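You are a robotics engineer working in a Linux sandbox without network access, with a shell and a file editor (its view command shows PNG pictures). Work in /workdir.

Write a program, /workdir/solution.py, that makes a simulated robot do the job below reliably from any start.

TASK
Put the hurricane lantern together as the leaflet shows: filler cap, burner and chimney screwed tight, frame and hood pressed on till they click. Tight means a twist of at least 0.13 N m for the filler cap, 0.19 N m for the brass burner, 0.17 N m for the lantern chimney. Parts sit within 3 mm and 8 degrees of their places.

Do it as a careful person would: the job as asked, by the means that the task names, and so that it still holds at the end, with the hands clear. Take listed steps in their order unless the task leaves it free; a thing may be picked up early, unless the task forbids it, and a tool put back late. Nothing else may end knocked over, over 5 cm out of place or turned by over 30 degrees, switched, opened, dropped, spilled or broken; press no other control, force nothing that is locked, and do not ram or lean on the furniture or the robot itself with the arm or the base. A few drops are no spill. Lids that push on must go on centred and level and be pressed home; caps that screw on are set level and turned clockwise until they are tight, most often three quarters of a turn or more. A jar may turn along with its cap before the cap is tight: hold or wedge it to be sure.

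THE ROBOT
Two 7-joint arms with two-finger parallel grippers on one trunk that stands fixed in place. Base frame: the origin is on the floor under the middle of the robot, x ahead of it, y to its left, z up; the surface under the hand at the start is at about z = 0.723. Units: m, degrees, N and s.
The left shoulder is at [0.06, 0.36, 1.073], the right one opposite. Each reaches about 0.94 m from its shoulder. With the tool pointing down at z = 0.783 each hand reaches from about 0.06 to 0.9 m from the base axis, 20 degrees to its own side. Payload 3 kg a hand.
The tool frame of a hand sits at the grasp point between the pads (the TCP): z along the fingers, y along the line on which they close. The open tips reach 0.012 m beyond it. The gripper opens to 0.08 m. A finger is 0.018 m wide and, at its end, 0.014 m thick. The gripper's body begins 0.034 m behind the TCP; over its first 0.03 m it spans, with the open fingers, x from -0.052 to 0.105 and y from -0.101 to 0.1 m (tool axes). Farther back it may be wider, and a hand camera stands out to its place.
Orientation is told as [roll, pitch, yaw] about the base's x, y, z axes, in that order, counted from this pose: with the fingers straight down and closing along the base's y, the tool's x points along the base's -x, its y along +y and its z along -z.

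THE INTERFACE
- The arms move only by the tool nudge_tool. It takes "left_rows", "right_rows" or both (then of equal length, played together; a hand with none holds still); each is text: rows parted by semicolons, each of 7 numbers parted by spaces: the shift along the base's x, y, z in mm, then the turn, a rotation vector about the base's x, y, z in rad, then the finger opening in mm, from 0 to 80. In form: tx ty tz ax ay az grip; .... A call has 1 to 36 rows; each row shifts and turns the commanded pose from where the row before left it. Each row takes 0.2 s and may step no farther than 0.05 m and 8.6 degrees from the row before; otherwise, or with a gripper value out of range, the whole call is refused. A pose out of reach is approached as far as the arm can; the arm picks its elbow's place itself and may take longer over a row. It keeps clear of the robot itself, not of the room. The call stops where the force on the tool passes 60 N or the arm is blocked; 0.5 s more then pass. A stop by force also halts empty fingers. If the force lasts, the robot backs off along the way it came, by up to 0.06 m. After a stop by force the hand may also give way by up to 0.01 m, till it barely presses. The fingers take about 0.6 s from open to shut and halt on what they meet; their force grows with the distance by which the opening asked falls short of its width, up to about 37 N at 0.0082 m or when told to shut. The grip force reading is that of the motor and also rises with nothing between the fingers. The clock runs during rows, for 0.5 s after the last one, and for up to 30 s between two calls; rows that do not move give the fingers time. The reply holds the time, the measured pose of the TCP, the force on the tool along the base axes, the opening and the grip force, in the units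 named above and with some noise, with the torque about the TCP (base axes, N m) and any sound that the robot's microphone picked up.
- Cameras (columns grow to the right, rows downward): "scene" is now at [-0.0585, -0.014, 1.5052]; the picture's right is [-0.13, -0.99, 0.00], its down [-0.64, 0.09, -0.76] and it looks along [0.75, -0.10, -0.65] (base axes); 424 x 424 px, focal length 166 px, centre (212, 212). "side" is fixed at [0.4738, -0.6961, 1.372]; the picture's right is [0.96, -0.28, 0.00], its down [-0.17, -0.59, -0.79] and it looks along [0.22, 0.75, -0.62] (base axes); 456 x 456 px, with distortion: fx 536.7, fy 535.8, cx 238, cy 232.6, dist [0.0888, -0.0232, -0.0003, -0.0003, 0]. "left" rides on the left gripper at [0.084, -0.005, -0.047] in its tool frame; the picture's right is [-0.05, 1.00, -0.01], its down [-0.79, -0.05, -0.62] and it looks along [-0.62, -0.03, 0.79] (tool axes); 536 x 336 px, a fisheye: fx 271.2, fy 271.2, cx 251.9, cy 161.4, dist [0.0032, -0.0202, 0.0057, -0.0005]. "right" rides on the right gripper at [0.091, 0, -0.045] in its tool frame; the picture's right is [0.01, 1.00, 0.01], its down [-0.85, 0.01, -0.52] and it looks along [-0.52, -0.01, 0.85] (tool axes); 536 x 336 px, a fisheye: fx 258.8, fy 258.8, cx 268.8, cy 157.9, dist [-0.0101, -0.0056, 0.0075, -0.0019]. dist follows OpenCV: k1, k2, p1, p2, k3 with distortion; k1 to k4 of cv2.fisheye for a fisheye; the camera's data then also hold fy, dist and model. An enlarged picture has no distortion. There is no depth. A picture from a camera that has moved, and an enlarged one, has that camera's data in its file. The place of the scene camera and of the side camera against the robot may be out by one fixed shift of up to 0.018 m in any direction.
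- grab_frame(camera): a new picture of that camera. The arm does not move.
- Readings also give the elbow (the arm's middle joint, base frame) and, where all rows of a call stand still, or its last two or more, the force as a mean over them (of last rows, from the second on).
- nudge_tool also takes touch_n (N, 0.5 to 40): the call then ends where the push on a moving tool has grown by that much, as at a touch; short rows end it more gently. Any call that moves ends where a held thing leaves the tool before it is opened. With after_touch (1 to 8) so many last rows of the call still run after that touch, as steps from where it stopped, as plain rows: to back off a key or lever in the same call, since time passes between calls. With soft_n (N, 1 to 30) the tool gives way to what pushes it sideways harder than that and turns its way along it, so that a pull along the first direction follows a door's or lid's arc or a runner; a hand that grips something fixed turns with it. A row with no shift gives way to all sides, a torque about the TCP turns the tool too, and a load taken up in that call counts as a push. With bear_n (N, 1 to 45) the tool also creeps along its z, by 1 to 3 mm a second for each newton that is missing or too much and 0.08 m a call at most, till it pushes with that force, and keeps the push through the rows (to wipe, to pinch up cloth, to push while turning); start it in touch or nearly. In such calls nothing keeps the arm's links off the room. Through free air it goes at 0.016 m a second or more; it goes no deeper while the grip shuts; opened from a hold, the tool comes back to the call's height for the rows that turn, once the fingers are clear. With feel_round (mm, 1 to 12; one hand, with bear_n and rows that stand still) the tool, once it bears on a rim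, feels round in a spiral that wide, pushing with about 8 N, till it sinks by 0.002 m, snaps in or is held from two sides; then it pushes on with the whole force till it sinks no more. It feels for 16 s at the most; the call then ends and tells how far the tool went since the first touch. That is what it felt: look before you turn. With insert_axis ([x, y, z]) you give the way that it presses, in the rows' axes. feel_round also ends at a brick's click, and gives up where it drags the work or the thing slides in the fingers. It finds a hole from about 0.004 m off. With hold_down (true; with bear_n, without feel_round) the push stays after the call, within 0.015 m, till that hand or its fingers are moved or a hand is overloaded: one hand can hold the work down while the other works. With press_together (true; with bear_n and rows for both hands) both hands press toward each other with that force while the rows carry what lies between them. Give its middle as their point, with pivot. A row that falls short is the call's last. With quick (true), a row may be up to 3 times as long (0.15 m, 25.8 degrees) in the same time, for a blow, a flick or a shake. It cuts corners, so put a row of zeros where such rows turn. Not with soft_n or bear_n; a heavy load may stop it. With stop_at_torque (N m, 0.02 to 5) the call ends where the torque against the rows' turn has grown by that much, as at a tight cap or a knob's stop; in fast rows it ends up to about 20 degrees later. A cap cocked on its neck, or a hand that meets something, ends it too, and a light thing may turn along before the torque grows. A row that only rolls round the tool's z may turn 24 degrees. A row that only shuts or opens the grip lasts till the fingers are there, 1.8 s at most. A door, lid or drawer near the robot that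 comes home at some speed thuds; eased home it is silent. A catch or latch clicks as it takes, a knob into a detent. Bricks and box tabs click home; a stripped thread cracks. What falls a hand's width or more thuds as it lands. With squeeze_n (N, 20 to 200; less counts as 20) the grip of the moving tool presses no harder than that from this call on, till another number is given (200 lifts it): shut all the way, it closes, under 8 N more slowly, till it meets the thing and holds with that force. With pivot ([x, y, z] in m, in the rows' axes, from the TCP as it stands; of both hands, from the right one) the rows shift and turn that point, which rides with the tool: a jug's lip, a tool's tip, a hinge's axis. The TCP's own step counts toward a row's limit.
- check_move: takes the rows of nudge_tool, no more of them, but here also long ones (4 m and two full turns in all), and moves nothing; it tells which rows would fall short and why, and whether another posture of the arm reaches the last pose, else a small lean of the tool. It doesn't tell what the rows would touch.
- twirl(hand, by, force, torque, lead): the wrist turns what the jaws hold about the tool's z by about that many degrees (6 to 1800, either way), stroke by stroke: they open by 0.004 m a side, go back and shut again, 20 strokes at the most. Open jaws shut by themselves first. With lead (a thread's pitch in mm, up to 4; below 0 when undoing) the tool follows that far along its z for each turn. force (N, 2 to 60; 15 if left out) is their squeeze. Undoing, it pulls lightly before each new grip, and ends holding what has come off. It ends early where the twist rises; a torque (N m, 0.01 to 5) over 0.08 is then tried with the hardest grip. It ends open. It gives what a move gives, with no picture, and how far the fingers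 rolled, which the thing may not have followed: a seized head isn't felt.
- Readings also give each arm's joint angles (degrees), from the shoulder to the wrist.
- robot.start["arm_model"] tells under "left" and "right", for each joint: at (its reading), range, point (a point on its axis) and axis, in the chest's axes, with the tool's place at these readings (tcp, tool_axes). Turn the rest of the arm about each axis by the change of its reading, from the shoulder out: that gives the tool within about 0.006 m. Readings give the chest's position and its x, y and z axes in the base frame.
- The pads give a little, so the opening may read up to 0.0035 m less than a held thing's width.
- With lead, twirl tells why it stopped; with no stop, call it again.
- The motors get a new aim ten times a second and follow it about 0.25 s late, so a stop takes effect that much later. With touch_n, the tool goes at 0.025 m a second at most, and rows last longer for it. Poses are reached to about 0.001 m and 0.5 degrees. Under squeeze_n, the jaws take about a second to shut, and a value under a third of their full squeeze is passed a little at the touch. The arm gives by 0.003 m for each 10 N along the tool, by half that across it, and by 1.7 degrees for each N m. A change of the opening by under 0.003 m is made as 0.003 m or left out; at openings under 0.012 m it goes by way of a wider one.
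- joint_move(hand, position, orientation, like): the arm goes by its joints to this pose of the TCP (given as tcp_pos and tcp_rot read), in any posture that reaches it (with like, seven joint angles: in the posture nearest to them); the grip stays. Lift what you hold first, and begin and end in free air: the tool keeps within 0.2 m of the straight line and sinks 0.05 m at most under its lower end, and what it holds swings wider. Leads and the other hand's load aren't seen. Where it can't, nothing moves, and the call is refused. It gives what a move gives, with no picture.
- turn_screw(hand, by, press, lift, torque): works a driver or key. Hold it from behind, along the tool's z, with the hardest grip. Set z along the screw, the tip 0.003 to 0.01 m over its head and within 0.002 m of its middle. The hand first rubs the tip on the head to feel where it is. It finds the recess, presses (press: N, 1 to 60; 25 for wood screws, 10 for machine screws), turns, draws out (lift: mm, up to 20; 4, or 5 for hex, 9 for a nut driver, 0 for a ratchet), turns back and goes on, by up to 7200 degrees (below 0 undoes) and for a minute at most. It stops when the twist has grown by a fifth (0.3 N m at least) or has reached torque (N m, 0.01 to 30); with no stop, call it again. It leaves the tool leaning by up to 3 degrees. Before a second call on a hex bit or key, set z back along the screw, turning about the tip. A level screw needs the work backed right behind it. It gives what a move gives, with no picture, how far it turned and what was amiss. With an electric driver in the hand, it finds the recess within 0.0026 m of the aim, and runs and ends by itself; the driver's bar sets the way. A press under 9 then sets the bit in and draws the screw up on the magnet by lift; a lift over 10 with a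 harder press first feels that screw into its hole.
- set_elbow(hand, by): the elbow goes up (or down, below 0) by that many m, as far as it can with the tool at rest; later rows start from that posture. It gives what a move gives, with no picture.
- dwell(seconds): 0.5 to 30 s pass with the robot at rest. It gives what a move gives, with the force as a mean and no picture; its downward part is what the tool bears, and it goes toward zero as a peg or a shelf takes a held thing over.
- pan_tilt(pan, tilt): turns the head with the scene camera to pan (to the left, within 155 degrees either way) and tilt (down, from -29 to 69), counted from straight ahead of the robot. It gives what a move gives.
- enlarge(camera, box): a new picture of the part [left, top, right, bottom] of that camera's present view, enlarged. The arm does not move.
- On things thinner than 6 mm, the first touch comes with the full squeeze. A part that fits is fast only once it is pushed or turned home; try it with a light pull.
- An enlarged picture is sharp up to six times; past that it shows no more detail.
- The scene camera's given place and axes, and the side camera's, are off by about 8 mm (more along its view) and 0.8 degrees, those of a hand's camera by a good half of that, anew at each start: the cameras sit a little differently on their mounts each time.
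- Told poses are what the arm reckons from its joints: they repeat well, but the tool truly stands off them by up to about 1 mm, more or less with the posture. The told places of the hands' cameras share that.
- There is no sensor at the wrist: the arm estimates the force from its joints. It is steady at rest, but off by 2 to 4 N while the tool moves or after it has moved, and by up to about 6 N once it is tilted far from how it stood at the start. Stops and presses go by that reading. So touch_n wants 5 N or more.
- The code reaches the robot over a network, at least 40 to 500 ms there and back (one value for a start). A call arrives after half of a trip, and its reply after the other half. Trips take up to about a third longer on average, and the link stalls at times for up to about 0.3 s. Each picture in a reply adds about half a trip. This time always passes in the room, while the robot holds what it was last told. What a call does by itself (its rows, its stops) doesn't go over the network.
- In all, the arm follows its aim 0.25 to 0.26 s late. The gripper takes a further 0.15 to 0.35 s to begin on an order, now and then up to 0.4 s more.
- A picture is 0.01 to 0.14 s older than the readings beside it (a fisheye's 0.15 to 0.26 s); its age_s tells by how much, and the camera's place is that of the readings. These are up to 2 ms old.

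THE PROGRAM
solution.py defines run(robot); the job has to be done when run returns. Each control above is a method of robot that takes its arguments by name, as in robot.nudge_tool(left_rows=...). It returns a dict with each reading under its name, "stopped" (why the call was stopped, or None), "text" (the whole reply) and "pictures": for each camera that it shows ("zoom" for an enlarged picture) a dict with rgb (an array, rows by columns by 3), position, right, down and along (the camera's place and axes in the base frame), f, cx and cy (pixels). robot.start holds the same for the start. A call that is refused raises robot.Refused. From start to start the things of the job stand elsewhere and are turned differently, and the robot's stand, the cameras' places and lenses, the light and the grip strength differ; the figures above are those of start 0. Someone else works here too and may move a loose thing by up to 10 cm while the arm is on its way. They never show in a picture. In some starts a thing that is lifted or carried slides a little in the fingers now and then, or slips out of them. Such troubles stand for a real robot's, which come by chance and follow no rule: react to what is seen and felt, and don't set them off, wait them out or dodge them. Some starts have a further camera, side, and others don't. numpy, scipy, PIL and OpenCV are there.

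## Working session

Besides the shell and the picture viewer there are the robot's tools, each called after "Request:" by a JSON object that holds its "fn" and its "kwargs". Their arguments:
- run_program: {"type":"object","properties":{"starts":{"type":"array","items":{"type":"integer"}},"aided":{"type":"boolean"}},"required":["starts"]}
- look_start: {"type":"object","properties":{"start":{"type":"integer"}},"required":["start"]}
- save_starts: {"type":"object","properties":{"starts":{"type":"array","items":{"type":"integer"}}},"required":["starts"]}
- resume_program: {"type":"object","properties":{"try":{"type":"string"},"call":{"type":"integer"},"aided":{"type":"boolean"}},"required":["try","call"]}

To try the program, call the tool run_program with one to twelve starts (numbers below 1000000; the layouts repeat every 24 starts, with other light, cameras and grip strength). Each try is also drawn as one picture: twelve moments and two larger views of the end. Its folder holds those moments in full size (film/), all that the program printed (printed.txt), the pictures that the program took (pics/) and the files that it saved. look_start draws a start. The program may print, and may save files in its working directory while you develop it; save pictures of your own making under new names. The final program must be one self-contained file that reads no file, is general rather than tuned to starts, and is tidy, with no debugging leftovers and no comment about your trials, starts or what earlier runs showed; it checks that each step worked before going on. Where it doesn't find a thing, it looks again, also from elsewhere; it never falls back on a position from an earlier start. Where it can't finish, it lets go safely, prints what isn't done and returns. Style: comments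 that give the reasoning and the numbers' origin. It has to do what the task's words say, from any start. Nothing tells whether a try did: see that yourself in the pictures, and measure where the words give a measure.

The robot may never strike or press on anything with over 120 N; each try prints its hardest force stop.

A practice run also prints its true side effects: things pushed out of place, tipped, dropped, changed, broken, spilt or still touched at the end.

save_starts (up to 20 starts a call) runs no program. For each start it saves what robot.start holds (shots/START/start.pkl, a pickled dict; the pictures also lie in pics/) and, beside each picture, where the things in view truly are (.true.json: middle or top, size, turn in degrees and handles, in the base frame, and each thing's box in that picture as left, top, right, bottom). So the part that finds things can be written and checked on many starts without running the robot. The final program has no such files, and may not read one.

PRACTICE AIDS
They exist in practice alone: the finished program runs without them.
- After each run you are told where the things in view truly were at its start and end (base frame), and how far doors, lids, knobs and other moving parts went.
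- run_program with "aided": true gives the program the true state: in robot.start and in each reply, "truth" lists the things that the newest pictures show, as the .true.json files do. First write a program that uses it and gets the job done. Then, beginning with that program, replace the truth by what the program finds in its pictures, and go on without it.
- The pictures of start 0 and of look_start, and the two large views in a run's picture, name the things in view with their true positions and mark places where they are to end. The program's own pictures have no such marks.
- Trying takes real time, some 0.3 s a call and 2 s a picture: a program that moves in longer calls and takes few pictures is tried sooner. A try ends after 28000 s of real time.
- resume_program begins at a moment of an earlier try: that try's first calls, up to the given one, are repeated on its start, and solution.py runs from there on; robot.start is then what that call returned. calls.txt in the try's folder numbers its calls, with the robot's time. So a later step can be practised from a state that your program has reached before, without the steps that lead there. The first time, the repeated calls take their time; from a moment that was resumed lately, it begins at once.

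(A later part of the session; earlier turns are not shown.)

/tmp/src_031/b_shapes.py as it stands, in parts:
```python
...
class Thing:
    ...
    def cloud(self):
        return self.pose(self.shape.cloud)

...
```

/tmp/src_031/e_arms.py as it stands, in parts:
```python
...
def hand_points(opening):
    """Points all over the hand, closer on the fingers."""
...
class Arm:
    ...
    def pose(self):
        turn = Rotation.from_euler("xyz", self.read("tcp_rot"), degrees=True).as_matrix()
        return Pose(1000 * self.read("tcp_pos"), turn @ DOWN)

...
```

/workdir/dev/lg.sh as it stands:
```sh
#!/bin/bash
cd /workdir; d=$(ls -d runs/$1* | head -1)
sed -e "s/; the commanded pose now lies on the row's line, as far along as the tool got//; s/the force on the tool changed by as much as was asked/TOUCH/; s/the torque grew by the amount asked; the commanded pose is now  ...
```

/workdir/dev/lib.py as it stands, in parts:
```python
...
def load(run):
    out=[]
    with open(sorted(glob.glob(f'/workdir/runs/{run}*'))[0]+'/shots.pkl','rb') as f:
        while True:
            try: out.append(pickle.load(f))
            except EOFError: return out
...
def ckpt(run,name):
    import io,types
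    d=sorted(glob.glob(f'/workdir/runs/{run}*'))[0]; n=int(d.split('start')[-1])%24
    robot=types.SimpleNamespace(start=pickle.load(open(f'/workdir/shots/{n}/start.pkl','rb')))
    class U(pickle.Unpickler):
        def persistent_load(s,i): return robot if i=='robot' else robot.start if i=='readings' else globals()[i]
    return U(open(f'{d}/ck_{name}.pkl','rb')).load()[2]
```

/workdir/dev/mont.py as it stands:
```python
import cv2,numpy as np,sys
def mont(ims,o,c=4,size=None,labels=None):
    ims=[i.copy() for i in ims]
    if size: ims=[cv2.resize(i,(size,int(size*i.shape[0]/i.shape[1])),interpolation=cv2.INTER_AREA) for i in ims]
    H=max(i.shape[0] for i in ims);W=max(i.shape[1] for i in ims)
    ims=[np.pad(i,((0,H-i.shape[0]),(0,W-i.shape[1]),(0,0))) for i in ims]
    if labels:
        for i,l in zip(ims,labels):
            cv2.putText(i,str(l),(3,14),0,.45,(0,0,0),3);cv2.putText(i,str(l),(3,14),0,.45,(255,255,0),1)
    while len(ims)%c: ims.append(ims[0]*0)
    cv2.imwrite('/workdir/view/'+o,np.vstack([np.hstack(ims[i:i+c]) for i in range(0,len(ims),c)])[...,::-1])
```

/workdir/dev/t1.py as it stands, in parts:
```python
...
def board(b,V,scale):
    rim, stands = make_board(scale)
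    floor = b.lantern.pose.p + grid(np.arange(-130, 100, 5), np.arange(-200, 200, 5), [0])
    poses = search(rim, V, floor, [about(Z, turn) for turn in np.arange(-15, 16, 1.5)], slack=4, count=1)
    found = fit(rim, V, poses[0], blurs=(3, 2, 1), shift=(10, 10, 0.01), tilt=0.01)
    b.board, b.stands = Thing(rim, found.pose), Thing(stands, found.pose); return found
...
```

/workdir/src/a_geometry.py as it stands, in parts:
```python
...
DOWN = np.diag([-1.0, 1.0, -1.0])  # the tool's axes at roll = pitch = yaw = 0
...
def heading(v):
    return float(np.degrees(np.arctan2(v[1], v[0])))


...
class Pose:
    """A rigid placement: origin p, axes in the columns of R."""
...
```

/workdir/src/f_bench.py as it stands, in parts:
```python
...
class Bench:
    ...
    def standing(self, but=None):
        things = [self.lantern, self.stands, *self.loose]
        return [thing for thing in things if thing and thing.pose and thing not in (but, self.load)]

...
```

```bash
cd /workdir && cat dev/dbg.py | head -120
```

```text
import pickle, time, sys, traceback, io, base64, zlib
np.set_printoptions(precision=2,suppress=True,linewidth=200)
NAMES={'tank':'lantern tank','cap':'filler cap','burner':'brass burner','wick':'wick holder','cone':'burner cone','plate':'globe plate','globe':'glass globe','guard':'wire guard','frame':'lantern frame','chimney':'lantern chimney','hood':'lantern hood'}
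TRUTH={}; SPENT={}; LOG=open('log.txt','w'); NCALL=[0]; JOB=[None]; T0=time.time(); RESUME=None; STOP_AFTER=None
def log(*a): print(*a,file=LOG,flush=True)
def tstr(*ns): return ' | '.join(f"T:{n} {[round(v*1000) for v in t['centre']]} y{t['yaw']:.0f} t{t['tilt']} z{[round(v*1000) for v in t['foot_top_z']]}" for n in ns for t in [TRUTH.get(NAMES[n])] if t)
def who(k=2):
    o=[]; f=sys._getframe(k)
    while f:
        n=f.f_code.co_name
        if n[0] not in '_<' and n not in('call','play','move','shift','fit_lantern','follow_lantern'): o.append(n)
        f=f.f_back
    return o
_call=Link.call
def _dcall(self,name,**k):
    if not TRUTH: TRUTH.update({t['name']:t for t in self.robot.start.get('truth',[])})
    NCALL[0]+=1
    t0=time.time(); r=_call(self,name,**k); t0=time.time()-t0; SPENT[name]=SPENT.get(name,0)+t0
    TRUTH.update({t['name']:t for t in r.get('truth',[])})
    if name not in('enlarge','grab_frame'):
        extra=[l for l in r['text'].split('\n') if not re.match(r'(t:|stops so far|hardest press|left_|right_|chest|head pan|left joints|right joints)',l)]
        hs=[k['hand']] if 'hand' in k else [h for h in('left','right') if h+'_rows' in k]
        o={a:b for a,b in k.items() if not a.endswith('rows') and a!='hand'}
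        s=' '.join(f"{h[0]} {np.array(r[h+'_tcp_pos'])*1000} {np.array(r[h+'_tcp_rot'])} F{np.array(r[h+'_wrist_force'])} Mz{r[h+'_wrist_torque'][2]} w{1000*r[h+'_gripper_width']:.1f}" for h in hs if h+'_tcp_pos' in r)
        with open('joints.pkl','ab') as f: [pickle.dump((NCALL[0],who()[0],h,r[h+'_tcp_pos'],r[h+'_tcp_rot'],r[h+'_joint angles']),f) for h in hs if h+'_tcp_pos' in r]
        log(f"  #{NCALL[0]} {who()[0]} t{r.get('t'):.0f}/{t0:.1f}",o or '',re.sub(r'\s+',' ',s),extra or '')
    elif 'heard' in r['text']: log('  heard in picture',re.findall('heard.*',r['text']))
    return r
Link.call=_dcall
_look=Arm.look; _vinit=View.__init__
def _dvinit(self,picture,*a):
    _vinit(self,picture,*a); self.picture=picture; self.n=NCALL[0]
View.__init__=_dvinit
def _dlook(self,point,radius,*a,**k):
    v=_look(self,point,radius,*a,**k)
    z=dict(v.picture); z['png']=cv2.imencode('.png',z.pop('rgb'))[1]; j=JOB[0]
    z.update(tag='/'.join(who()[:3]),part=j.loose[0].name if j.loose else '',cam=self.name,call=NCALL[0],tool=(self.pose.p,self.pose.R),width=self.width,mount=self.mount.error.copy(),
             boxes=[(b.pose.p,b.pose.R,b.low,b.high) for b in v.blockers],truth={n:TRUTH.get(m) for n,m in NAMES.items()},point=point)
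    with open('shots.pkl','ab') as f: pickle.dump(z,f)
    return v
Arm.look=_dlook
_fit=fit
def _dfit(shape,views,guess,*a,**k):
    F=_fit(shape,views,guess,*a,**k); w=who(); j=JOB[0]
    if w[0]=='find_parts': return F
    n=next((p.name for p in [j.lantern,*j.loose] if p.shape is shape),'?'); t=TRUTH.get(NAMES.get(n)); e=''
    if t: e='err%s t%d'%(np.round(np.r_[F.pose(shape.middle*(n!='tank'))[:2],F.pose(shape.cloud)[:,2].min()]-1000*np.r_[t['centre'][:2],t['foot_top_z'][0]],1),t['tilt'])
    log(' fit',w[0],n,np.round(F.pose.p,1),'d',np.round(F.pose.p-guess.p,1),'tilt %.1f'%F.pose.tilt,'' if shape.is_round else 'yaw %.1f'%heading(F.pose.R[:,0]),'sup %.2f'%F.support,e)
    with open('fits.pkl','ab') as f:
        pts=[]
        for v in views:
            P,_=shape.edges(F.pose.local(v.camera.p)/F.scale,max(1,shape.extent/20)); W=F.pose(P*F.scale); pts.append((v.n,np.float32(v.project(W[v.shows(W)]))))
        pickle.dump(dict(call=NCALL[0],who=w[0],name=n,pts=pts,sup=F.support,pose=(F.pose.p,F.pose.R),guess=(guess.p,guess.R)),f)
    return F
fit=_dfit
def trace(cls,name,show=lambda j,r,*a:''):
    f=getattr(cls,name)
    def _g(self,*a,**k):
        log('>>',name,*[p.name for p in a if hasattr(p,'name')],'(%.0fs)'%(time.time()-T0))
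        try: r=f(self,*a,**k)
        except Trouble as e: log('!! TROUBLE',name,e,tstr(*[p.name for p in a if isinstance(p,Part)])); raise
        s=show(self,r,*a)
        if s: log('<<',name,s)
        return r
    setattr(cls,name,_g)
def _perr(p):
    t=TRUTH.get(NAMES[p.name])
    return '%s %s'%(p.name,'none' if not p.pose else '?' if not t else '%.0f t%.0f/%d'%(np.linalg.norm(p.middle-1000*np.array(t['centre'])),p.pose.tilt,t['tilt']))
trace(Job,'find_parts',lambda j,r,*a:' | '.join(map(_perr,j.loose)))
trace(Job,'calibrate',lambda j,r,arm:'%s %.4f'%(arm.mount.error,r))
trace(Job,'choose_spot',lambda j,r:str(r.p))
def _plan(r): return 'x lean 0 cost 999' if not r.arm else '%s lean %.0f cost %.1f w%.0f %s'%(r.arm.name,angle_between(r.grasp.axis,-Z)*np.sign(-r.grasp.R[2,0]+1e-9),r.cost,r.grip.width,'ASIDE %s tilt %.0f'%(r.goal.p.round(),r.goal.tilt) if r.aside else '')
_pick=Job.pick
def _dpick(self,part,plan): log('<< plan',_plan(plan),'from tilt %.0f'%part.pose.tilt,tstr(part.name)); return _pick(self,part,plan)
Job.pick=_dpick
for _n in('locate','pick','insert','screw','press_home','let_go','survey','set_down','clear_away','shove'): trace(Job,_n)
trace(Job,'inspect',lambda j,r,p,*a:'%s high %s off %s tilt %.1f %s'%(p.name,r,np.round((p.pose or Pose()).p-(j.lantern.pose@p.seat).p,1),(p.pose or Pose()).tilt,tstr('tank',p.name)))
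def checkpoint(name,job):
    G=globals(); robot=job.link.robot
    class P(pickle.Pickler):
        def persistent_id(s,o):
            if o is robot: return 'robot'
            if o is job.link.readings: return 'readings'
            if isinstance(o,type) and G.get(o.__name__) is o: return o.__name__
        def reducer_override(s,o): return (Shape,(o.bodies,o.is_round,o.riders)) if isinstance(o,Shape) else NotImplemented
    with open(f'ck_{name}.pkl','wb') as f: P(f).dump((NCALL[0],TRUTH,job))
    log('CHECKPOINT',name,'call',NCALL[0])
def restore(robot):
    class U(pickle.Unpickler):
        def persistent_load(s,i): return robot if i=='robot' else robot.start if i=='readings' else globals()[i]
    NCALL[0],t,state=U(io.BytesIO(zlib.decompress(base64.b85decode(RESUME)))).load(); TRUTH.update(t); return state
class Halt(Exception): pass
_persist=Job.persist
def _dpersist(self,name):
    self.link.call('dwell',seconds=.5); checkpoint(name,self); _persist(self,name)
    if name==STOP_AFTER: raise Halt
Job.persist=_dpersist
_run=run; _jinit=Job.__init__
def _djinit(self,robot):
    JOB[0]=self
    if RESUME:
        self.__dict__.update(restore(robot).__dict__)
        fresh={p.name:p for p in make_parts(self.lantern.shape.radius/SHAPES['tank'].radius if len(self.loose)>2 else self.loose[0].shape.radius/SHAPES[self.loose[0].name].radius if self.loose else 1)}
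        for p in [self.lantern,*self.loose]:
            for k,v in fresh[p.name].__dict__.items():
                if k not in p.__dict__ or (p is not self.lantern and k not in('pose','handled','mistaken')): setattr(p,k,v)
        self.__dict__.setdefault('placed',[]); self.mishaps=collections.Counter()
    else: _jinit(self,robot)
Job.__init__=_djinit
def run(robot):
    try: _run(robot)
    except Halt: pass
    except Exception: log(traceback.format_exc()); print(traceback.format_exc()[-600:])
    log('END %.0fs'%(time.time()-T0),{k:round(v) for k,v in SPENT.items()}); print('calls',NCALL[0],'%.0fs'%(time.time()-T0))
```

```bash
cd /workdir && dev/lg.sh 035_start34 | awk '/CHECK.* wick/,/CHECK.* cone/' | cut -c1-190 | head -40; echo ======; dev/lg.sh 035_start29 | awk '/CHECK.* burner/,0' | cut -c1-190 | head -60
```

```text
CHECKPOINT wick call 237
 #238 travel t396/3.6 r [449.4 -418.7 1011.7] [0.1 0. 0.1] F[-1. -0.1 1.5] Mz0.12 w79.8 
 #239 travel t402/2.9 l [709.1 28.4 891.1] [0.4 0.1 -52.3] F[-1.2 1.2 1.] Mz0.09 w80.0 
 #241 travel t405/1.7 l [705.4 30.6 891.4] [0.1 0. -2.5] F[-1.3 0.7 1.4] Mz0.08 w80.0 
 fit measure_lantern ? [703.2 27.2 734.1] d [-0.1 1. 0.4] tilt 0.0 sup 0.78 
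 fit measure_lantern tank [703.5 27. 733.8] d [0.3 -0.2 -0.2] tilt 0.0 yaw -88.1 sup 0.65 err[0.5 1. -0.2] t0
>> locate wick (481s)
 #243 travel t409/2.5 l [885. 201.9 867.3] [0.1 -19.9 -37.1] F[-0.5 -0.9 0.1] Mz0.06 w80.0 
 #245 travel t413/2.0 l [874.1 171.3 867.2] [0.2 -20.2 12.5] F[-0.4 0. 1.] Mz0.01 w80.0 
 fit locate wick [911.3 175.4 727.8] d [2.1 0.3 -1.1] tilt 0.1 sup 0.77 err[0.3 0.4 -0.2] t0
 fit locate wick [911.3 175.4 727.8] d [-0. -0. 0.] tilt 0.0 sup 0.78 err[0.3 0.4 -0.2] t0
>> pick wick (488s)
<< plan left lean 30 cost 3.4 w12 from tilt 0 T:wick [911, 175, 753] y-96 t0 z[728, 779]
 #247 travel t416/1.8 l [911.8 174.7 800.7] [0. -29.9 -14.9] F[-0.7 -1.7 0.1] Mz0.06 w27.2 
 fit pick wick [911.4 175.5 728.2] d [0. 0.2 0.4] tilt 0.0 sup 0.75 err[0.3 0.5 0.2] t0
 #249 pick t418/0.7 l [911.8 175.7 800.8] [0. -29.9 -14.9] F[-0.3 -3. 0.2] Mz0.11 w27.2 
 #250 pick t420/1.5 l [911.7 175.7 779.5] [0. -29.9 -14.9] F[-0.6 -2. 0.8] Mz0.25 w27.2 
 #251 pick t421/0.9 l [911.7 175.7 779.6] [0. -29.9 -14.9] F[-0.6 -2. 0.9] Mz0.24 w11.8 
 #252 pick t423/1.6 l [911.5 175.4 799.3] [0. -29.9 -14.9] F[-1.4 -1.8 -2.] Mz0.11 w11.8 
 fit check_hold wick [911. 175.2 748.2] d [-0.2 -0.3 0.3] tilt 0.4 sup 0.78 err[0.2 1.3 1.2] t0
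 fit check_hold wick [909.5 175.5 748.1] d [-1.7 0. 0.2] tilt 1.8 sup 0.80 err[-0.7 1.5 1.] t0
>> insert wick (496s)
DROP wick 0 17
 #254 travel t424/1.4 l [854.8 134.8 814.6] [0. -29.8 -18.4] F[-1.5 -1.8 0.4] Mz0.14 w20.8 
 #255 travel t427/1.5 l [854.7 135.2 864.7] [0. -30.1 -18.4] F[-1.1 -0.5 0.] Mz0.06 w0.0 
!! TROUBLE insert the held thing left the tool T:wick [909, 172, 753] y-96 t0 z[727, 779]
>> let_go (499s)
 #256 let_go t428/0.9 l [855. 135.3 875.1] [0. -30.1 -18.4] F[-0.6 -0.3 -0.8] Mz-0.06 w0.0 
 #257 ease t430/1.3 l [855.5 135.1 875.2] [0. -30.1 -18.4] F[-0.7 -0.3 -0.5] Mz0.09 w8.0 
 #258 let_go t432/1.1 l [855.3 135.2 904.9] [0. -30.1 -18.4] F[-0.6 -1.7 0.3] Mz-0.09 w8.0 
>> survey (502s)
 #259 travel t437/3.2 l [645.5 394.4 1058.6] [0. 8.1 -0.5] F[-0.7 0.3 0.7] Mz-0.03 w80.0 
 #264 travel t441/1.8 l [646. 185. 1057.8] [0. 8.1 0.] F[-1.1 1.3 0.4] Mz-0.11 w80.0 
 #269 travel t445/2.3 l [449.7 419.3 1013.4] [-0.1 0. -0.3] F[-0.2 0.3 0.7] Mz0.0 w80.0 
 #270 travel t449/2.1 r [637.4 -226. 1057.9] [0. 7.9 0.] F[-0.1 0.2 1.4] Mz0.17 w79.8 
 #275 travel t452/1.6 r [637.9 -26.8 1058.6] [0. 7.9 0.] F[-0.2 0.1 0.6] Mz0.14 w79.8 
 fit survey ? [703.1 26.4 734.3] d [3.1 2.4 0.6] tilt 0.0 sup 0.80 
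 fit survey tank [703.1 26.4 734.5] d [0.1 0. 0.2] tilt 0.0 yaw -88.2 sup 0.64 err[0.1 0.4 0.5] t0
>> find_parts (527s)
<< find_parts wick 2 t1/0 | cone 1 t0/0 | plate 1 t0/0 | globe 1 t0/0 | guard 10 t1/0 | frame 1 t75/75 | chimney 0 t0/0 | hood 1 t0/0
======
CHECKPOINT burner call 132
>> locate burner (317s)
 #133 travel t259/2.0 l [544.3 182.1 863.5] [0.1 -0.1 -45.] F[0.9 -1.2 -0.8] Mz0.12 w80.0 
 #135 travel t262/1.9 l [547. 178.2 863.8] [0. -0.2 5.] F[1.3 0.5 0.7] Mz0.09 w80.0 
 fit locate burner [548.9 182.9 726.] d [0.7 0.3 1.3] tilt 0.2 sup 0.78 err[-0.2 1. -0.] t0
 fit locate burner [548.8 183. 726.] d [-0. 0.1 -0.] tilt 0.0 sup 0.78 err[-0.2 1. 0.] t0
>> pick burner (323s)
<< plan left lean 0 cost 0.0 w14 from tilt 0 T:burner [549, 182, 741] y-53 t0 z[726, 756]
 #137 travel t265/1.6 l [549.4 183. 777.7] [0.1 0. -14.7] F[0.4 -2.2 -0.4] Mz0.15 w29.7 
 fit pick burner [548.8 183.3 726.3] d [0. 0.3 0.2] tilt 0.0 sup 0.71 err[-0.2 1.3 0.2] t0
 #139 pick t267/0.8 l [549.4 183. 777.7] [0.1 0. -14.7] F[0.4 -2.2 -0.4] Mz0.15 w29.7 
 #140 pick t269/1.3 l [549.2 183.5 758.2] [0.1 0. -14.7] F[1.8 -1.8 -0.2] Mz0.19 w29.7 
 #141 pick t270/1.1 l [549.2 183.4 757.9] [0.1 0. -15.1] F[-0.1 0.2 -0.1] Mz0.19 w14.0 
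 #142 pick t272/1.9 l [549.5 183.1 777.9] [0.1 -0.1 -15.1] F[1.1 -1.4 -0.5] Mz-0.11 w14.0 
 fit check_hold burner [549.2 183.5 746.] d [-0.1 0.3 -0.3] tilt 0.4 sup 0.68 err[0.2 0.4 -0.1] t0
 fit check_hold burner [549.2 183.5 745.9] d [-0.1 0.3 -0.4] tilt 0.7 sup 0.68 err[0.3 0.4 -0.3] t0
>> insert burner (332s)
DROP burner 1 10
 #144 travel t274/2.1 l [617.8 177.3 829.1] [0.1 -0.2 -15.5] F[-1. 0.7 -1.6] Mz0.01 w23.0 
 #145 travel t276/1.6 l [617.1 177.7 879.4] [0.1 -0.5 -16.] F[1.9 -0.7 -0.7] Mz-0.1 w0.0 
!! TROUBLE insert the held thing left the tool T:burner [586, 219, 741] y-33 t178 z[726, 757]
>> let_go (335s)
 #146 let_go t277/0.9 l [617.7 177.4 889.7] [0.1 -0.5 -16.] F[0.2 -3.6 -1.] Mz0.02 w0.0 
 #147 ease t279/1.1 l [618.5 177.4 889.8] [0.1 -0.5 -16.] F[0. -3. -1.] Mz0.04 w8.0 
 #148 let_go t282/1.3 l [618.2 177.3 919.7] [0.1 -0.5 -16.] F[0.8 -0.4 -2.3] Mz-0.14 w8.0 
>> survey (339s)
 #149 travel t286/2.4 l [639.7 385.1 1064.7] [-0.1 8.2 0.] F[-0.2 -1. -1.8] Mz-0.08 w79.8 
 #154 travel t290/2.3 l [639.3 174.9 1065.1] [-0.1 8.2 0.] F[1. -1.9 -1.6] Mz0.02 w79.8 
 #159 travel t295/2.7 l [449.3 419.7 1013.1] [0.2 0.2 0.] F[1.3 -1.1 -1.] Mz0.14 w79.8 
 #160 raise_elbow t296/0.7 {by: 0.2} r [451.1 -420. 1014.] [0. 0.2 0.3] F[1.6 0.5 -0.1] Mz0.0 w80.0 [right hand out of reach, approached as far as the arm can: row 1]
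 #161 travel t300/2.3 r [638.1 -235.8 1061.] [0. 8.1 0.2] F[1.3 1.9 1.] Mz-0.17 w80.0 
 #166 travel t304/1.9 r [637.6 -34.6 1061.3] [0. 8.1 0.2] F[2.8 -1.1 1.3] Mz-0.11 w80.0 
 fit survey ? [662. 173.7 732.] d [-2. -2.3 -0.5] tilt 0.0 sup 0.77 
 fit survey tank [662.2 173.6 731.9] d [0.1 -0.1 -0.1] tilt 0.0 yaw -76.1 sup 0.49 err[0.2 0.6 -1.1] t0
>> find_parts (368s)
 #171 travel t326/10.0 r [451. -419.5 1013.7] [0.1 0. 0.2] F[3. 2. 1.5] Mz0.09 w80.0 
 #172 raise_elbow t327/0.7 {by: 0.2} l [449.4 419.6 1013.1] [0.2 0.2 0.] F[1.9 -1.3 0.] Mz0.05 w79.8 [left hand out of reach, approached as far as the arm can: row 1]
 #173 travel t331/2.3 l [649.6 179. 899.6] [-0.2 -0.2 -41.9] F[0. 0. 0.2] Mz-0.02 w79.8 
 #175 travel t335/1.8 l [649.4 166.9 899.8] [-0.2 -0.1 8.] F[-0.2 -1.8 -1.6] Mz0.11 w79.8 
<< find_parts burner 1 t178/178 | wick 1 t0/0 | cone 2 t1/0 | plate 1 t0/0 | globe 1 t1/0 | guard 0 t7/7 | frame 1 t75/74 | chimney 1 t0/0 | hood 4 t0/0
!! LIES T:burner [586, 219, 741] y-33 t178 z[726, 757] rel [-76. 46. -14.]
>> inspect burner (403s)
 #177 travel t340/2.8 l [640.9 186.8 931.5] [0.1 0.1 -42.2] F[1.9 -0.7 -2.] Mz0.07 w79.8 
 #179 travel t344/1.9 l [586.7 158. 1029.1] [-0.1 -0.1 7.7] F[1.4 0.6 -2.2] Mz-0.08 w79.8 
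 fit measure_lantern ? [661.8 173.9 733.2] d [-0.4 0.3 1.2] tilt 0.0 sup 0.82 
 fit measure_lantern tank [662.3 173.8 732.6] d [0.5 -0. -0.6] tilt 0.0 yaw -76.2 sup 0.68 err[0.3 0.8 -0.4] t0
 fit inspect burner [665.6 171.9 770.9] d [3.3 -1.9 1.] tilt 1.9 sup 0.07 err[79.2 -46.8 44.4] t178
 fit inspect burner [665.2 172. 771.5] d [2.9 -1.8 -3.3] tilt 1.9 sup 0.07 err[78.8 -46.7 45.] t178
 fit inspect burner [668.9 171.8 775.5] d [6.6 -2. -6.4] tilt 1.4 sup 0.06 err[82.6 -47.3 49.1] t178
<< inspect burner high missing off [-76.6 45.9 -15.1] tilt 178.1 T:tank [662, 173, 755] y-76 t0 z[733, 778] | T:burner [586, 219, 741] y-33 t178 z[726, 757]
 #181 travel t352/4.2 l [449.6 419.7 1013.6] [0.1 -0.1 -0.1] F[0.1 -1.2 -2.8] Mz0.04 w79.8 
 #182 travel t359/3.8 r [641.4 161.4 873.4] [-0.2 -9.8 16.6] F[1.3 0.5 0.8] Mz0.03 w80.0 
 #184 travel t362/1.9 r [659.1 148.1 873.1] [0. -10.3 66.6] F[1.7 -0.2 1.8] Mz0.04 w80.0 
 fit measure_lantern ? [661.8 172.5 732.6] d [-0.5 -1.3 0.] tilt 0.0 sup 0.81 
 fit measure_lantern tank [662. 172.8 732.3] d [0.3 0.3 -0.3] tilt 0.0 yaw -76.0 sup 0.71 err[0. -0.2 -0.7] t0
>> locate burner (427s)
 #186 travel t367/2.3 r [584.6 212.6 859.7] [0.1 0.1 22.8] F[3. -0.5 0.3] Mz-0.09 w80.0 
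 #188 travel t370/1.9 r [584. 193.5 857.1] [0.2 -9.9 72.7] F[1.5 0.9 1.6] Mz-0.07 w80.0 
 fit locate burner [585.8 218.3 755.1] d [0.1 -1.5 0.3] tilt 177.9 sup 0.59 err[-0.4 -1.2 -0.4] t178
 fit locate burner [585.8 218.3 755.1] d [-0.7 -0. -1.] tilt 177.9 sup 0.59 err[-0.4 -1.2 -0.4] t178
```

```bash
cd /workdir && dev/lg.sh 035_start34 | awk '/CHECK.* wick/,/CHECK.* cone/' | cut -c1-170 | tail -n +41 | grep -v travel | head -30; echo ======; dev/lg.sh 035_start29 | awk '/CHECK.* burner/,0' | tail -n +61 | grep -E 'plan|pick|TROUBLE|LIES|fit locate' | cut -c1-190 | head -60
```

```text
!! LIES T:wick [909, 172, 753] y-96 t0 z[727, 779] rel [206. 146. -4.]
>> inspect wick (529s)
 fit measure_lantern ? [703. 26.1 734.1] d [-0.2 -0.3 -0.4] tilt 0.0 sup 0.78 
 fit measure_lantern tank [703.2 26.2 733.7] d [0.3 0.1 -0.4] tilt 0.0 yaw -88.4 sup 0.64 err[0.2 0.2 -0.3] t0
 fit inspect wick [701.6 25.9 758.8] d [-1.6 -0.3 -7.] tilt 1.3 sup 0.37 err[-207.6 -146.6 31.8] t0
 fit inspect wick [702.1 25.8 770.6] d [-1.1 -0.4 -0.2] tilt 1.4 sup 0.09 err[-206.3 -146. 43.6] t0
 fit inspect wick [701.3 23.1 789.] d [-2. -3.1 11.2] tilt 2.1 sup 0.11 err[-208.2 -148.1 61.9] t0
<< inspect wick high home off [-1.6 -0.3 -7.] tilt 1.3 T:tank [703, 26, 757] y-88 t0 z[734, 779] | T:wick [909, 172, 753] y-96 t0 z[727, 779]
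>> inspect wick (538s)
 fit measure_lantern ? [702.8 26.2 734.1] d [-0.4 -0. 0.4] tilt 0.0 sup 0.78 
 fit measure_lantern tank [703.1 26.3 733.6] d [0.3 0.1 -0.5] tilt 0.0 yaw -88.3 sup 0.62 err[0.1 0.3 -0.4] t0
 fit inspect wick [701.8 25.8 758.8] d [-1.4 -0.5 -7.] tilt 1.1 sup 0.38 err[-207.6 -146.5 31.7] t0
 fit inspect wick [702.3 25.9 768.5] d [-0.8 -0.4 -2.2] tilt 2.2 sup 0.10 err[-205.8 -145.8 41.4] t0
 fit inspect wick [702.3 25.5 786.4] d [-0.8 -0.8 8.6] tilt 0.8 sup 0.11 err[-207. -146.4 59.3] t0
<< inspect wick high home off [-1.4 -0.5 -7.] tilt 1.1 T:tank [703, 26, 757] y-88 t0 z[734, 779] | T:wick [909, 172, 753] y-96 t0 z[727, 779]
 #288 assemble t473/1.5 {seconds: 0.5} 
CHECKPOINT cone call 288
======
 fit locate burner [588.5 220. 754.5] d [-0.9 -1.3 0.8] tilt 165.3 sup 0.33 err[-0.4 -1.2 -1.6] t178
 fit locate burner [587.8 220.9 754.6] d [1. 0.1 -2.2] tilt 163.9 sup 0.34 err[-0.4 -1.5 -1.5] t178
 fit locate burner [590. 220.2 726.3] d [4.6 1.3 0.8] tilt 13.8 sup 0.29 err[0.9 -0.5 -3.5] t178
 fit locate burner [590.3 220.2 726.4] d [3.7 2. -0.3] tilt 14.5 sup 0.29 err[1. -0.4 -3.6] t178
 fit locate burner [587.2 220.6 728.] d [7.6 1.5 1.8] tilt 12.0 sup 0.31 err[-0.5 -0.9 -1.4] t178
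 fit locate burner [588.6 220.1 727.2] d [6.2 8.3 -2.1] tilt 12.2 sup 0.29 err[0.2 -0.8 -2.2] t178
>> pick burner (439s)
<< plan right lean 120 cost 28.4 w32 ASIDE [742. -163. 749.] tilt 90 from tilt 178 T:burner [586, 219, 741] y-33 t178 z[726, 757]
 fit pick burner [586.1 218.5 754.8] d [0.2 0.2 -0.3] tilt 177.8 sup 0.55 err[-0.1 -1. -0.7] t178
 #192 pick t381/0.8 r [579.9 218.5 777.6] [4.4 59.3 176.7] F[-0.9 2.2 -0.1] Mz-0.31 w41.0 
 #193 pick t384/1.6 r [579.8 218.6 751.2] [4.5 59.3 176.7] F[-0.6 2. 2.1] Mz-0.31 w41.0 
 #194 pick t385/1.2 r [579.8 218.5 751.3] [4.5 59.3 176.7] F[-0.6 1.7 2.5] Mz-0.32 w32.5 
 #195 pick t386/2.5 r [579.9 218.4 771.3] [4.4 59.3 176.7] F[-2.2 3.4 -1.7] Mz-0.37 w32.5 
 fit locate burner [744. -167.1 748.1] d [1.8 -3.9 -0.5] tilt 89.3 sup 0.62 err[-0.4 -0.1 6.] t90
 fit locate burner [744. -167.1 748.1] d [0.4 -2.2 -2.] tilt 89.3 sup 0.62 err[-0.4 -0.1 6.] t90
 fit locate burner [751.9 -167.5 732.8] d [-7.9 3.8 -3.8] tilt 0.9 sup 0.29 err[-7.4 0.6 6.5] t90
 fit locate burner [752.2 -167. 734.] d [-7.6 -1.9 -2.6] tilt 7.4 sup 0.27 err[-7.5 -0.7 5.9] t90
 fit locate burner [768.9 -168.4 736.2] d [-2.6 -5.2 -12.4] tilt 61.7 sup 0.29 err[-3. 0.5 -3.9] t90
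 fit locate burner [769.2 -168.5 736.1] d [-2.9 2.9 -14.] tilt 62.7 sup 0.29 err[-2.8 0.5 -4.2] t90
 fit locate burner [752.8 -162.4 753.8] d [0.9 2.7 -10.2] tilt 150.6 sup 0.25 err[-7.2 -1.5 -1.2] t90
 fit locate burner [750.4 -169. 752.3] d [-1.5 2.3 -11.8] tilt 157.2 sup 0.25 err[-3.7 1.9 -3.5] t90
>> pick burner (495s)
<< plan right lean -80 cost 19.4 w32 ASIDE [750. -161. 741.] tilt 30 from tilt 89 T:burner [759, -168, 749] y86 t90 z[726, 773]
 fit pick burner [744.2 -166.5 748.6] d [0.2 0.6 0.5] tilt 89.4 sup 0.64 err[-0.2 0.5 6.6] t90
 #209 pick t424/0.8 r [755.2 -169.9 785.9] [-15.8 -8.9 179.] F[1.6 -0.2 0.7] Mz-0.03 w41.0 
 #210 pick t426/2.8 r [754.6 -169.4 773.1] [-15.6 -8.9 179.] F[4.8 -0.1 1.] Mz0.14 w41.0 ["row 5: TOUCH"]
!! TROUBLE pick the fingers met something on the way down to it T:burner [759, -168, 749] y86 t90 z[726, 773]
!! LIES T:burner [759, -168, 749] y86 t90 z[726, 773] rel [97. -341. -6.]
 fit locate burner [743.8 -167.4 748.7] d [-0.5 -0.8 0.4] tilt 89.2 sup 0.63 err[-0.6 -0.4 6.6] t90
 fit locate burner [743.8 -167.4 748.7] d [-1.8 -1.9 1.9] tilt 89.2 sup 0.63 err[-0.6 -0.4 6.6] t90
 fit locate burner [751.5 -166.9 733.2] d [-8.2 -1.3 -3.] tilt 7.4 sup 0.28 err[-7.6 -0.8 5.2] t90
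 fit locate burner [752.5 -171.1 731.5] d [-5.3 -3.2 -4.8] tilt 18.7 sup 0.26 err[-6.1 1.6 0.3] t90
 fit locate burner [738.3 -173. 733.1] d [9.9 4.6 -15.8] tilt 59.9 sup 0.23 err[-8.2 -6.8 -6.8] t90
 fit locate burner [768.9 -168.2 737.] d [-4.5 0.6 -11.9] tilt 63.5 sup 0.27 err[-3.2 0.4 -3.3] t90
 fit locate burner [766.7 -168.7 737.6] d [-7.4 3.3 -9.2] tilt 57.7 sup 0.28 err[-4.6 0.9 -1.9] t90
 fit locate burner [750.5 -169.4 752.] d [-1.4 2.4 -11.7] tilt 154.9 sup 0.24 err[-3.2 1.8 -3.5] t90
 fit locate burner [750.9 -161.1 754.4] d [1. 0.5 -9.3] tilt 139.0 sup 0.25 err[-7.9 -2.7 1.7] t90
 fit locate burner [749.8 -185.6 758.9] d [-5.4 -1.8 0.] tilt 91.2 sup 0.13 err[-21.6 -9.9 16.5] t90
>> pick burner (584s)
<< plan right lean 72 cost 17.1 w14 ASIDE [750. -163. 752.] tilt 27 from tilt 89 T:burner [759, -168, 749] y86 t90 z[726, 773]
 fit pick burner [743.3 -167.1 748.9] d [-0.5 0.3 0.2] tilt 89.2 sup 0.66 err[-1.1 -0.1 6.8] t90
 #254 pick t502/1.0 r [775.2 -170.4 786.9] [15.4 16.6 0.9] F[3. 0.2 2.] Mz0.09 w29.0 
 #255 pick t503/1.7 r [775.8 -171.3 774.] [15.1 16.5 0.8] F[2.7 0.3 1.9] Mz-0.13 w29.0 ["row 6: TOUCH"]
!! TROUBLE pick the fingers met something on the way down to it T:burner [759, -168, 749] y86 t90 z[726, 773]
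```

```bash
cd /workdir && cat dev/ov.py dev/lib.py | head -50; dev/lg.sh 035_start29 | grep -E 'find_parts|#20[5-9]|#21[0-4]' | cut -c1-220; python3 - <<'E'
import pickle
f=open('/workdir/runs/035_start29/shots.pkl','rb')
while 1:
    try: z=pickle.load(f)
    except EOFError: break
    if z['call']==208:
        for n,t in z['truth'].items():
            if t: print(n,[round(v*1000) for v in t['centre']],t['tilt'],round(t['yaw']),[round(v*1000) for v in t['foot_top_z']])
E
```

```text
# ov.py RUN regex(on "call who name") [size]
from lib import *
d=sorted(glob.glob(f'/workdir/runs/{sys.argv[1]}*'))[0]; S={s['call']:s for s in load(sys.argv[1])}; ims=[];lab=[]
with open(d+'/fits.pkl','rb') as f:
    while True:
        try: F=pickle.load(f)
        except EOFError: break
        tag=f"{F['call']} {F['who']} {F['name']}"
        if re.search(sys.argv[2],tag) and not any(l.startswith(tag) for l in lab):
            for n,uv in F['pts']:
                im=(255*(cv2.imdecode(S[n]['png'],1)/255)**.75).astype('uint8')
                for u,v in uv: cv2.circle(im,(int(round(u*8)),int(round(v*8))),9,(255,0,0),-1,cv2.LINE_AA,3)
                ims.append(im[::-1,::-1]); lab.append(tag+' %.2f'%F['sup'])
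size=int(sys.argv[3]) if len(sys.argv)>3 else 400; print(len(ims))
mont(ims[:20],'a.png',min(len(ims),max(1,1700//size)),size=size,labels=lab)
import glob,sys,pickle,time
sys.path.insert(0,'/workdir/dev')
for _f in sorted(glob.glob('/workdir/src/[a-y]_*.py')): exec(compile(open(_f).read(),_f,'exec'))
from mont import mont
np.set_printoptions(precision=2,suppress=True,linewidth=170)
def overlay(view,shape,pose,col=(255,0,0),im=None,k=1,sp=None):
    if im is None: im=cv2.resize((255*(view.rgb/255)**.75).astype('uint8'),None,fx=k,fy=k,interpolation=cv2.INTER_CUBIC)
    P,_=shape.edges(pose.local(view.camera.p),sp or max(.8,shape.extent/25)); W=pose(P); W=W[view.shows(W)]
    for u,v in (view.project(W)+.5)*k-.5: cv2.circle(im,(int(round(u*8)),int(round(v*8))),6,col,-1,cv2.LINE_AA,3)
    return im
def load(run):
    out=[]
    with open(sorted(glob.glob(f'/workdir/runs/{run}*'))[0]+'/shots.pkl','rb') as f:
        while True:
            try: out.append(pickle.load(f))
            except EOFError: return out
def mkview(s,mount=None):
    if mount is None: mount=Mount(); mount.error=s['mount'].copy()
    v=View(dict(s,rgb=cv2.imdecode(s['png'],1)),mount,[Box(Pose(p,R),a,b) for p,R,a,b in s['boxes']]); v.s=s; return v
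def ckpt(run,name):
    import io,types
    d=sorted(glob.glob(f'/workdir/runs/{run}*'))[0]; n=int(d.split('start')[-1])%24
    robot=types.SimpleNamespace(start=pickle.load(open(f'/workdir/shots/{n}/start.pkl','rb')))
    class U(pickle.Unpickler):
        def persistent_load(s,i): return robot if i=='robot' else robot.start if i=='readings' else globals()[i]
    return U(open(f'{d}/ck_{name}.pkl','rb')).load()[2]
>> find_parts (93s)
<< find_parts cap 2 t1/0 | burner 2 t1/0 | wick 1 t1/0 | cone 2 t0/0 | plate 1 t0/0 | globe 1 t1/0 | guard 1 t7/7 | frame 1 t75/74 | chimney 1 t0/0 | hood 3 t0/0
>> find_parts (251s)
<< find_parts cap 1 t2/0 | burner 2 t1/0 | wick 1 t0/0 | cone 2 t0/0 | plate 1 t0/0 | globe 1 t0/0 | guard 1 t7/7 | frame 1 t75/74 | chimney 1 t0/0 | hood 3 t1/0
>> find_parts (368s)
<< find_parts burner 1 t178/178 | wick 1 t0/0 | cone 2 t1/0 | plate 1 t0/0 | globe 1 t1/0 | guard 0 t7/7 | frame 1 t75/74 | chimney 1 t0/0 | hood 4 t0/0
 #205 travel t412/1.8 r [758.2 -169.9 867.5] [-0.7 0.2 41.3] F[1.8 0.8 -0.4] Mz0.18 w80.0 
 #207 travel t423/5.3 r [755.2 -169.9 785.9] [-15.8 -8.9 179.] F[1.6 -0.1 0.7] Mz-0.03 w41.0 
 #209 pick t424/0.8 r [755.2 -169.9 785.9] [-15.8 -8.9 179.] F[1.6 -0.2 0.7] Mz-0.03 w41.0 
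 #210 pick t426/2.8 r [754.6 -169.4 773.1] [-15.6 -8.9 179.] F[4.8 -0.1 1.] Mz0.14 w41.0 ["row 5: TOUCH"]
 #211 ease t428/3.0 r [756.3 -170.1 773.5] [-16.1 -9. 179.] F[3.2 0.9 1.1] Mz0.22 w49.0 
 #212 let_go t430/3.7 r [756.2 -169.6 803.1] [-16.3 -9. 179.] F[2.6 -0.5 1.1] Mz0.06 w49.0 
 #213 travel t436/3.6 r [450.5 -419.3 1011.5] [-0.6 0.1 0.] F[3.1 -0.1 1.4] Mz0.0 w49.0 
 #214 raise_elbow t438/0.7 {by: 0.2} l [449.9 418.7 1013.6] [0.1 -0.1 -0.1] F[-0.6 -0.5 -0.4] Mz-0.03 w79.8 [left hand out of reach, approached as far as the arm can: row 1]
>> find_parts (551s)
<< find_parts burner 1 t89/90 | wick 1 t0/0 | cone 1 t0/0 | plate 1 t0/0 | globe 2 t0/0 | guard 0 t7/7 | frame 1 t75/74 | chimney 1 t0/0 | hood 4 t2/0
tank [662, 173, 755] 0 -76 [733, 778]
cap [623, 164, 774] 0 167 [768, 781]
burner [759, -168, 749] 90 86 [726, 773]
wick [671, 381, 758] 0 117 [733, 784]
cone [652, 75, 756] 0 10 [733, 780]
plate [770, 381, 748] 0 18 [744, 752]
globe [807, -72, 768] 0 116 [733, 803]
guard [888, -169, 754] 7 179 [725, 783]
frame [659, -64, 751] 74 168 [707, 795]
chimney [810, 208, 748] 0 -77 [733, 764]
hood [542, 26, 740] 0 -73 [726, 754]
```

```bash
cd /workdir/dev && python3 ov.py 035_start29 '^(208|253) pick' 450; cat mont.py
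```

```text
2
import cv2,numpy as np,sys
def mont(ims,o,c=4,size=None,labels=None):
    ims=[i.copy() for i in ims]
    if size: ims=[cv2.resize(i,(size,int(size*i.shape[0]/i.shape[1])),interpolation=cv2.INTER_AREA) for i in ims]
    H=max(i.shape[0] for i in ims);W=max(i.shape[1] for i in ims)
    ims=[np.pad(i,((0,H-i.shape[0]),(0,W-i.shape[1]),(0,0))) for i in ims]
    if labels:
        for i,l in zip(ims,labels):
            cv2.putText(i,str(l),(3,14),0,.45,(0,0,0),3);cv2.putText(i,str(l),(3,14),0,.45,(255,255,0),1)
    while len(ims)%c: ims.append(ims[0]*0)
    cv2.imwrite('/workdir/view/'+o,np.vstack([np.hstack(ims[i:i+c]) for i in range(0,len(ims),c)])[...,::-1])
```

View /workdir/view/a.png

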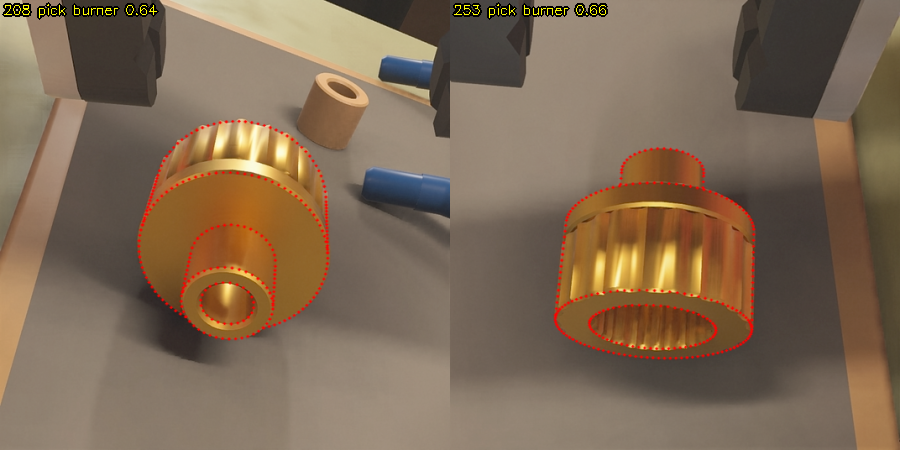

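```bash
cd /workdir/dev && sed -n 44,64p ../src/f_bench.py; cat > t13.py <<'E'
# t13.py RUN CKPT x y z roll pitch yaw width : what is nearest to the hand
from lib import *
j=ckpt(sys.argv[1],sys.argv[2]); a=list(map(float,sys.argv[3:]))
T=Pose(a[:3],Rotation.from_euler('xyz',a[3:6],degrees=True).as_matrix()@DOWN); H=hand_points(a[6]); W=T(H)
for t in j.standing():
    d,i=cKDTree(t.cloud).query(W); k=d.argmin()
    if d[k]<40: print(getattr(t,'name','stands'),'%.1f'%d[k],'hand pt',H[k],'at',W[k],'thing',t.cloud[i[k]])
k=W[:,2].argmin(); print('lowest',H[k],W[k],'board',j.board.pose.p,heading(j.board.pose.R[:,0]))
for s in(1,-1): print(T([[21,102*s,-34],[-21,102*s,-34]]))
E
python3 t13.py 035_start29 burner 754.6 -169.4 773.1 -15.6 -8.9 179 41; python3 t13.py 035_start29 burner 775.8 -171.3 774 15.1 16.5 .8 29; ls ../runs/035_start29 ../runs/035_start29/film
```

```text
        cell = self.cell(points)
        return self.tight[cell] - points[..., 2], self.roomy[cell] - points[..., 2]

    def costs(self, arm, poses, opening):
        """How bad each tool pose is: about 1 for being a little cramped, endless out of reach."""
        joints, slack = arm.solve(poses)
        costs = np.full(len(poses), np.inf)
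        good = np.flatnonzero(slack > 4)
        if len(good):
            tight, roomy = self.depths(arm.bulk([poses[k] for k in good], joints[good], hand_points(opening)))
            costs[good] = (25 * np.clip(tight.max(1), 0, 30) + np.clip(roomy, 0, 8).sum(1) / 100
                           + 3 * ramp(slack[good], 25, 4) ** 2)
        return costs


class Bench:
    def __init__(self, robot):
        self.link = Link(robot)
        self.arms = [Arm(self.link, "left"), Arm(self.link, "right")]
        self.arm = self.arms[0]  # the one at work; the other is parked
        # The tank with all that has been put on it, and the parts that are still to go on.
globe 24.2 hand pt [ 21.   -90.67 -34.  ] at [785.55 -91.74 826.29] thing [790.04 -88.53 802.7 ]
guard 15.4 hand pt [116.  22. -47.] at [ 874.68 -205.33  794.03] thing [ 873.42 -202.37  779.01]
lowest [ 9. 35. 12.] [ 759.71 -199.98  750.99] board [731.97 119.13 732.59] 1.9688994756841676
[[ 774.29 -277.15  775.1 ]
 [ 732.8  -276.42  781.6 ]]
[[786.21 -80.84 829.3 ]
 [744.72 -80.11 835.8 ]]
globe 18.2 hand pt [-21.    79.33 -34.  ] at [ 810.18 -103.08  819.33] thing [809.11 -96.08 802.6 ]
guard 25.0 hand pt [-53.   0. -45.] at [ 839.11 -182.14  800.6 ] thing [ 854.58 -176.68  781.72]
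lowest [ -9. -29.  12.] [ 779.34 -196.13  753.09] board [731.97 119.13 732.59] 1.9688994756841676
[[771.28 -81.73 836.92]
 [811.55 -81.17 824.99]]
[[ 758.94 -278.88  785.96]
 [ 799.21 -278.32  774.03]]
../runs/035_start29:
calls.txt
ck_burner.pkl
ck_cap.pkl
film
film.png
fits.pkl
joints.pkl
log.txt
pics
printed.txt
shots.pkl
solution.py

../runs/035_start29/film:
00_0s.png
01_26s.png
02_46s.png
03_101s.png
04_120s.png
05_153s.png
06_182s.png
07_232s.png
08_274s.png
09_362s.png
10_428s.png
11_513s.png
```

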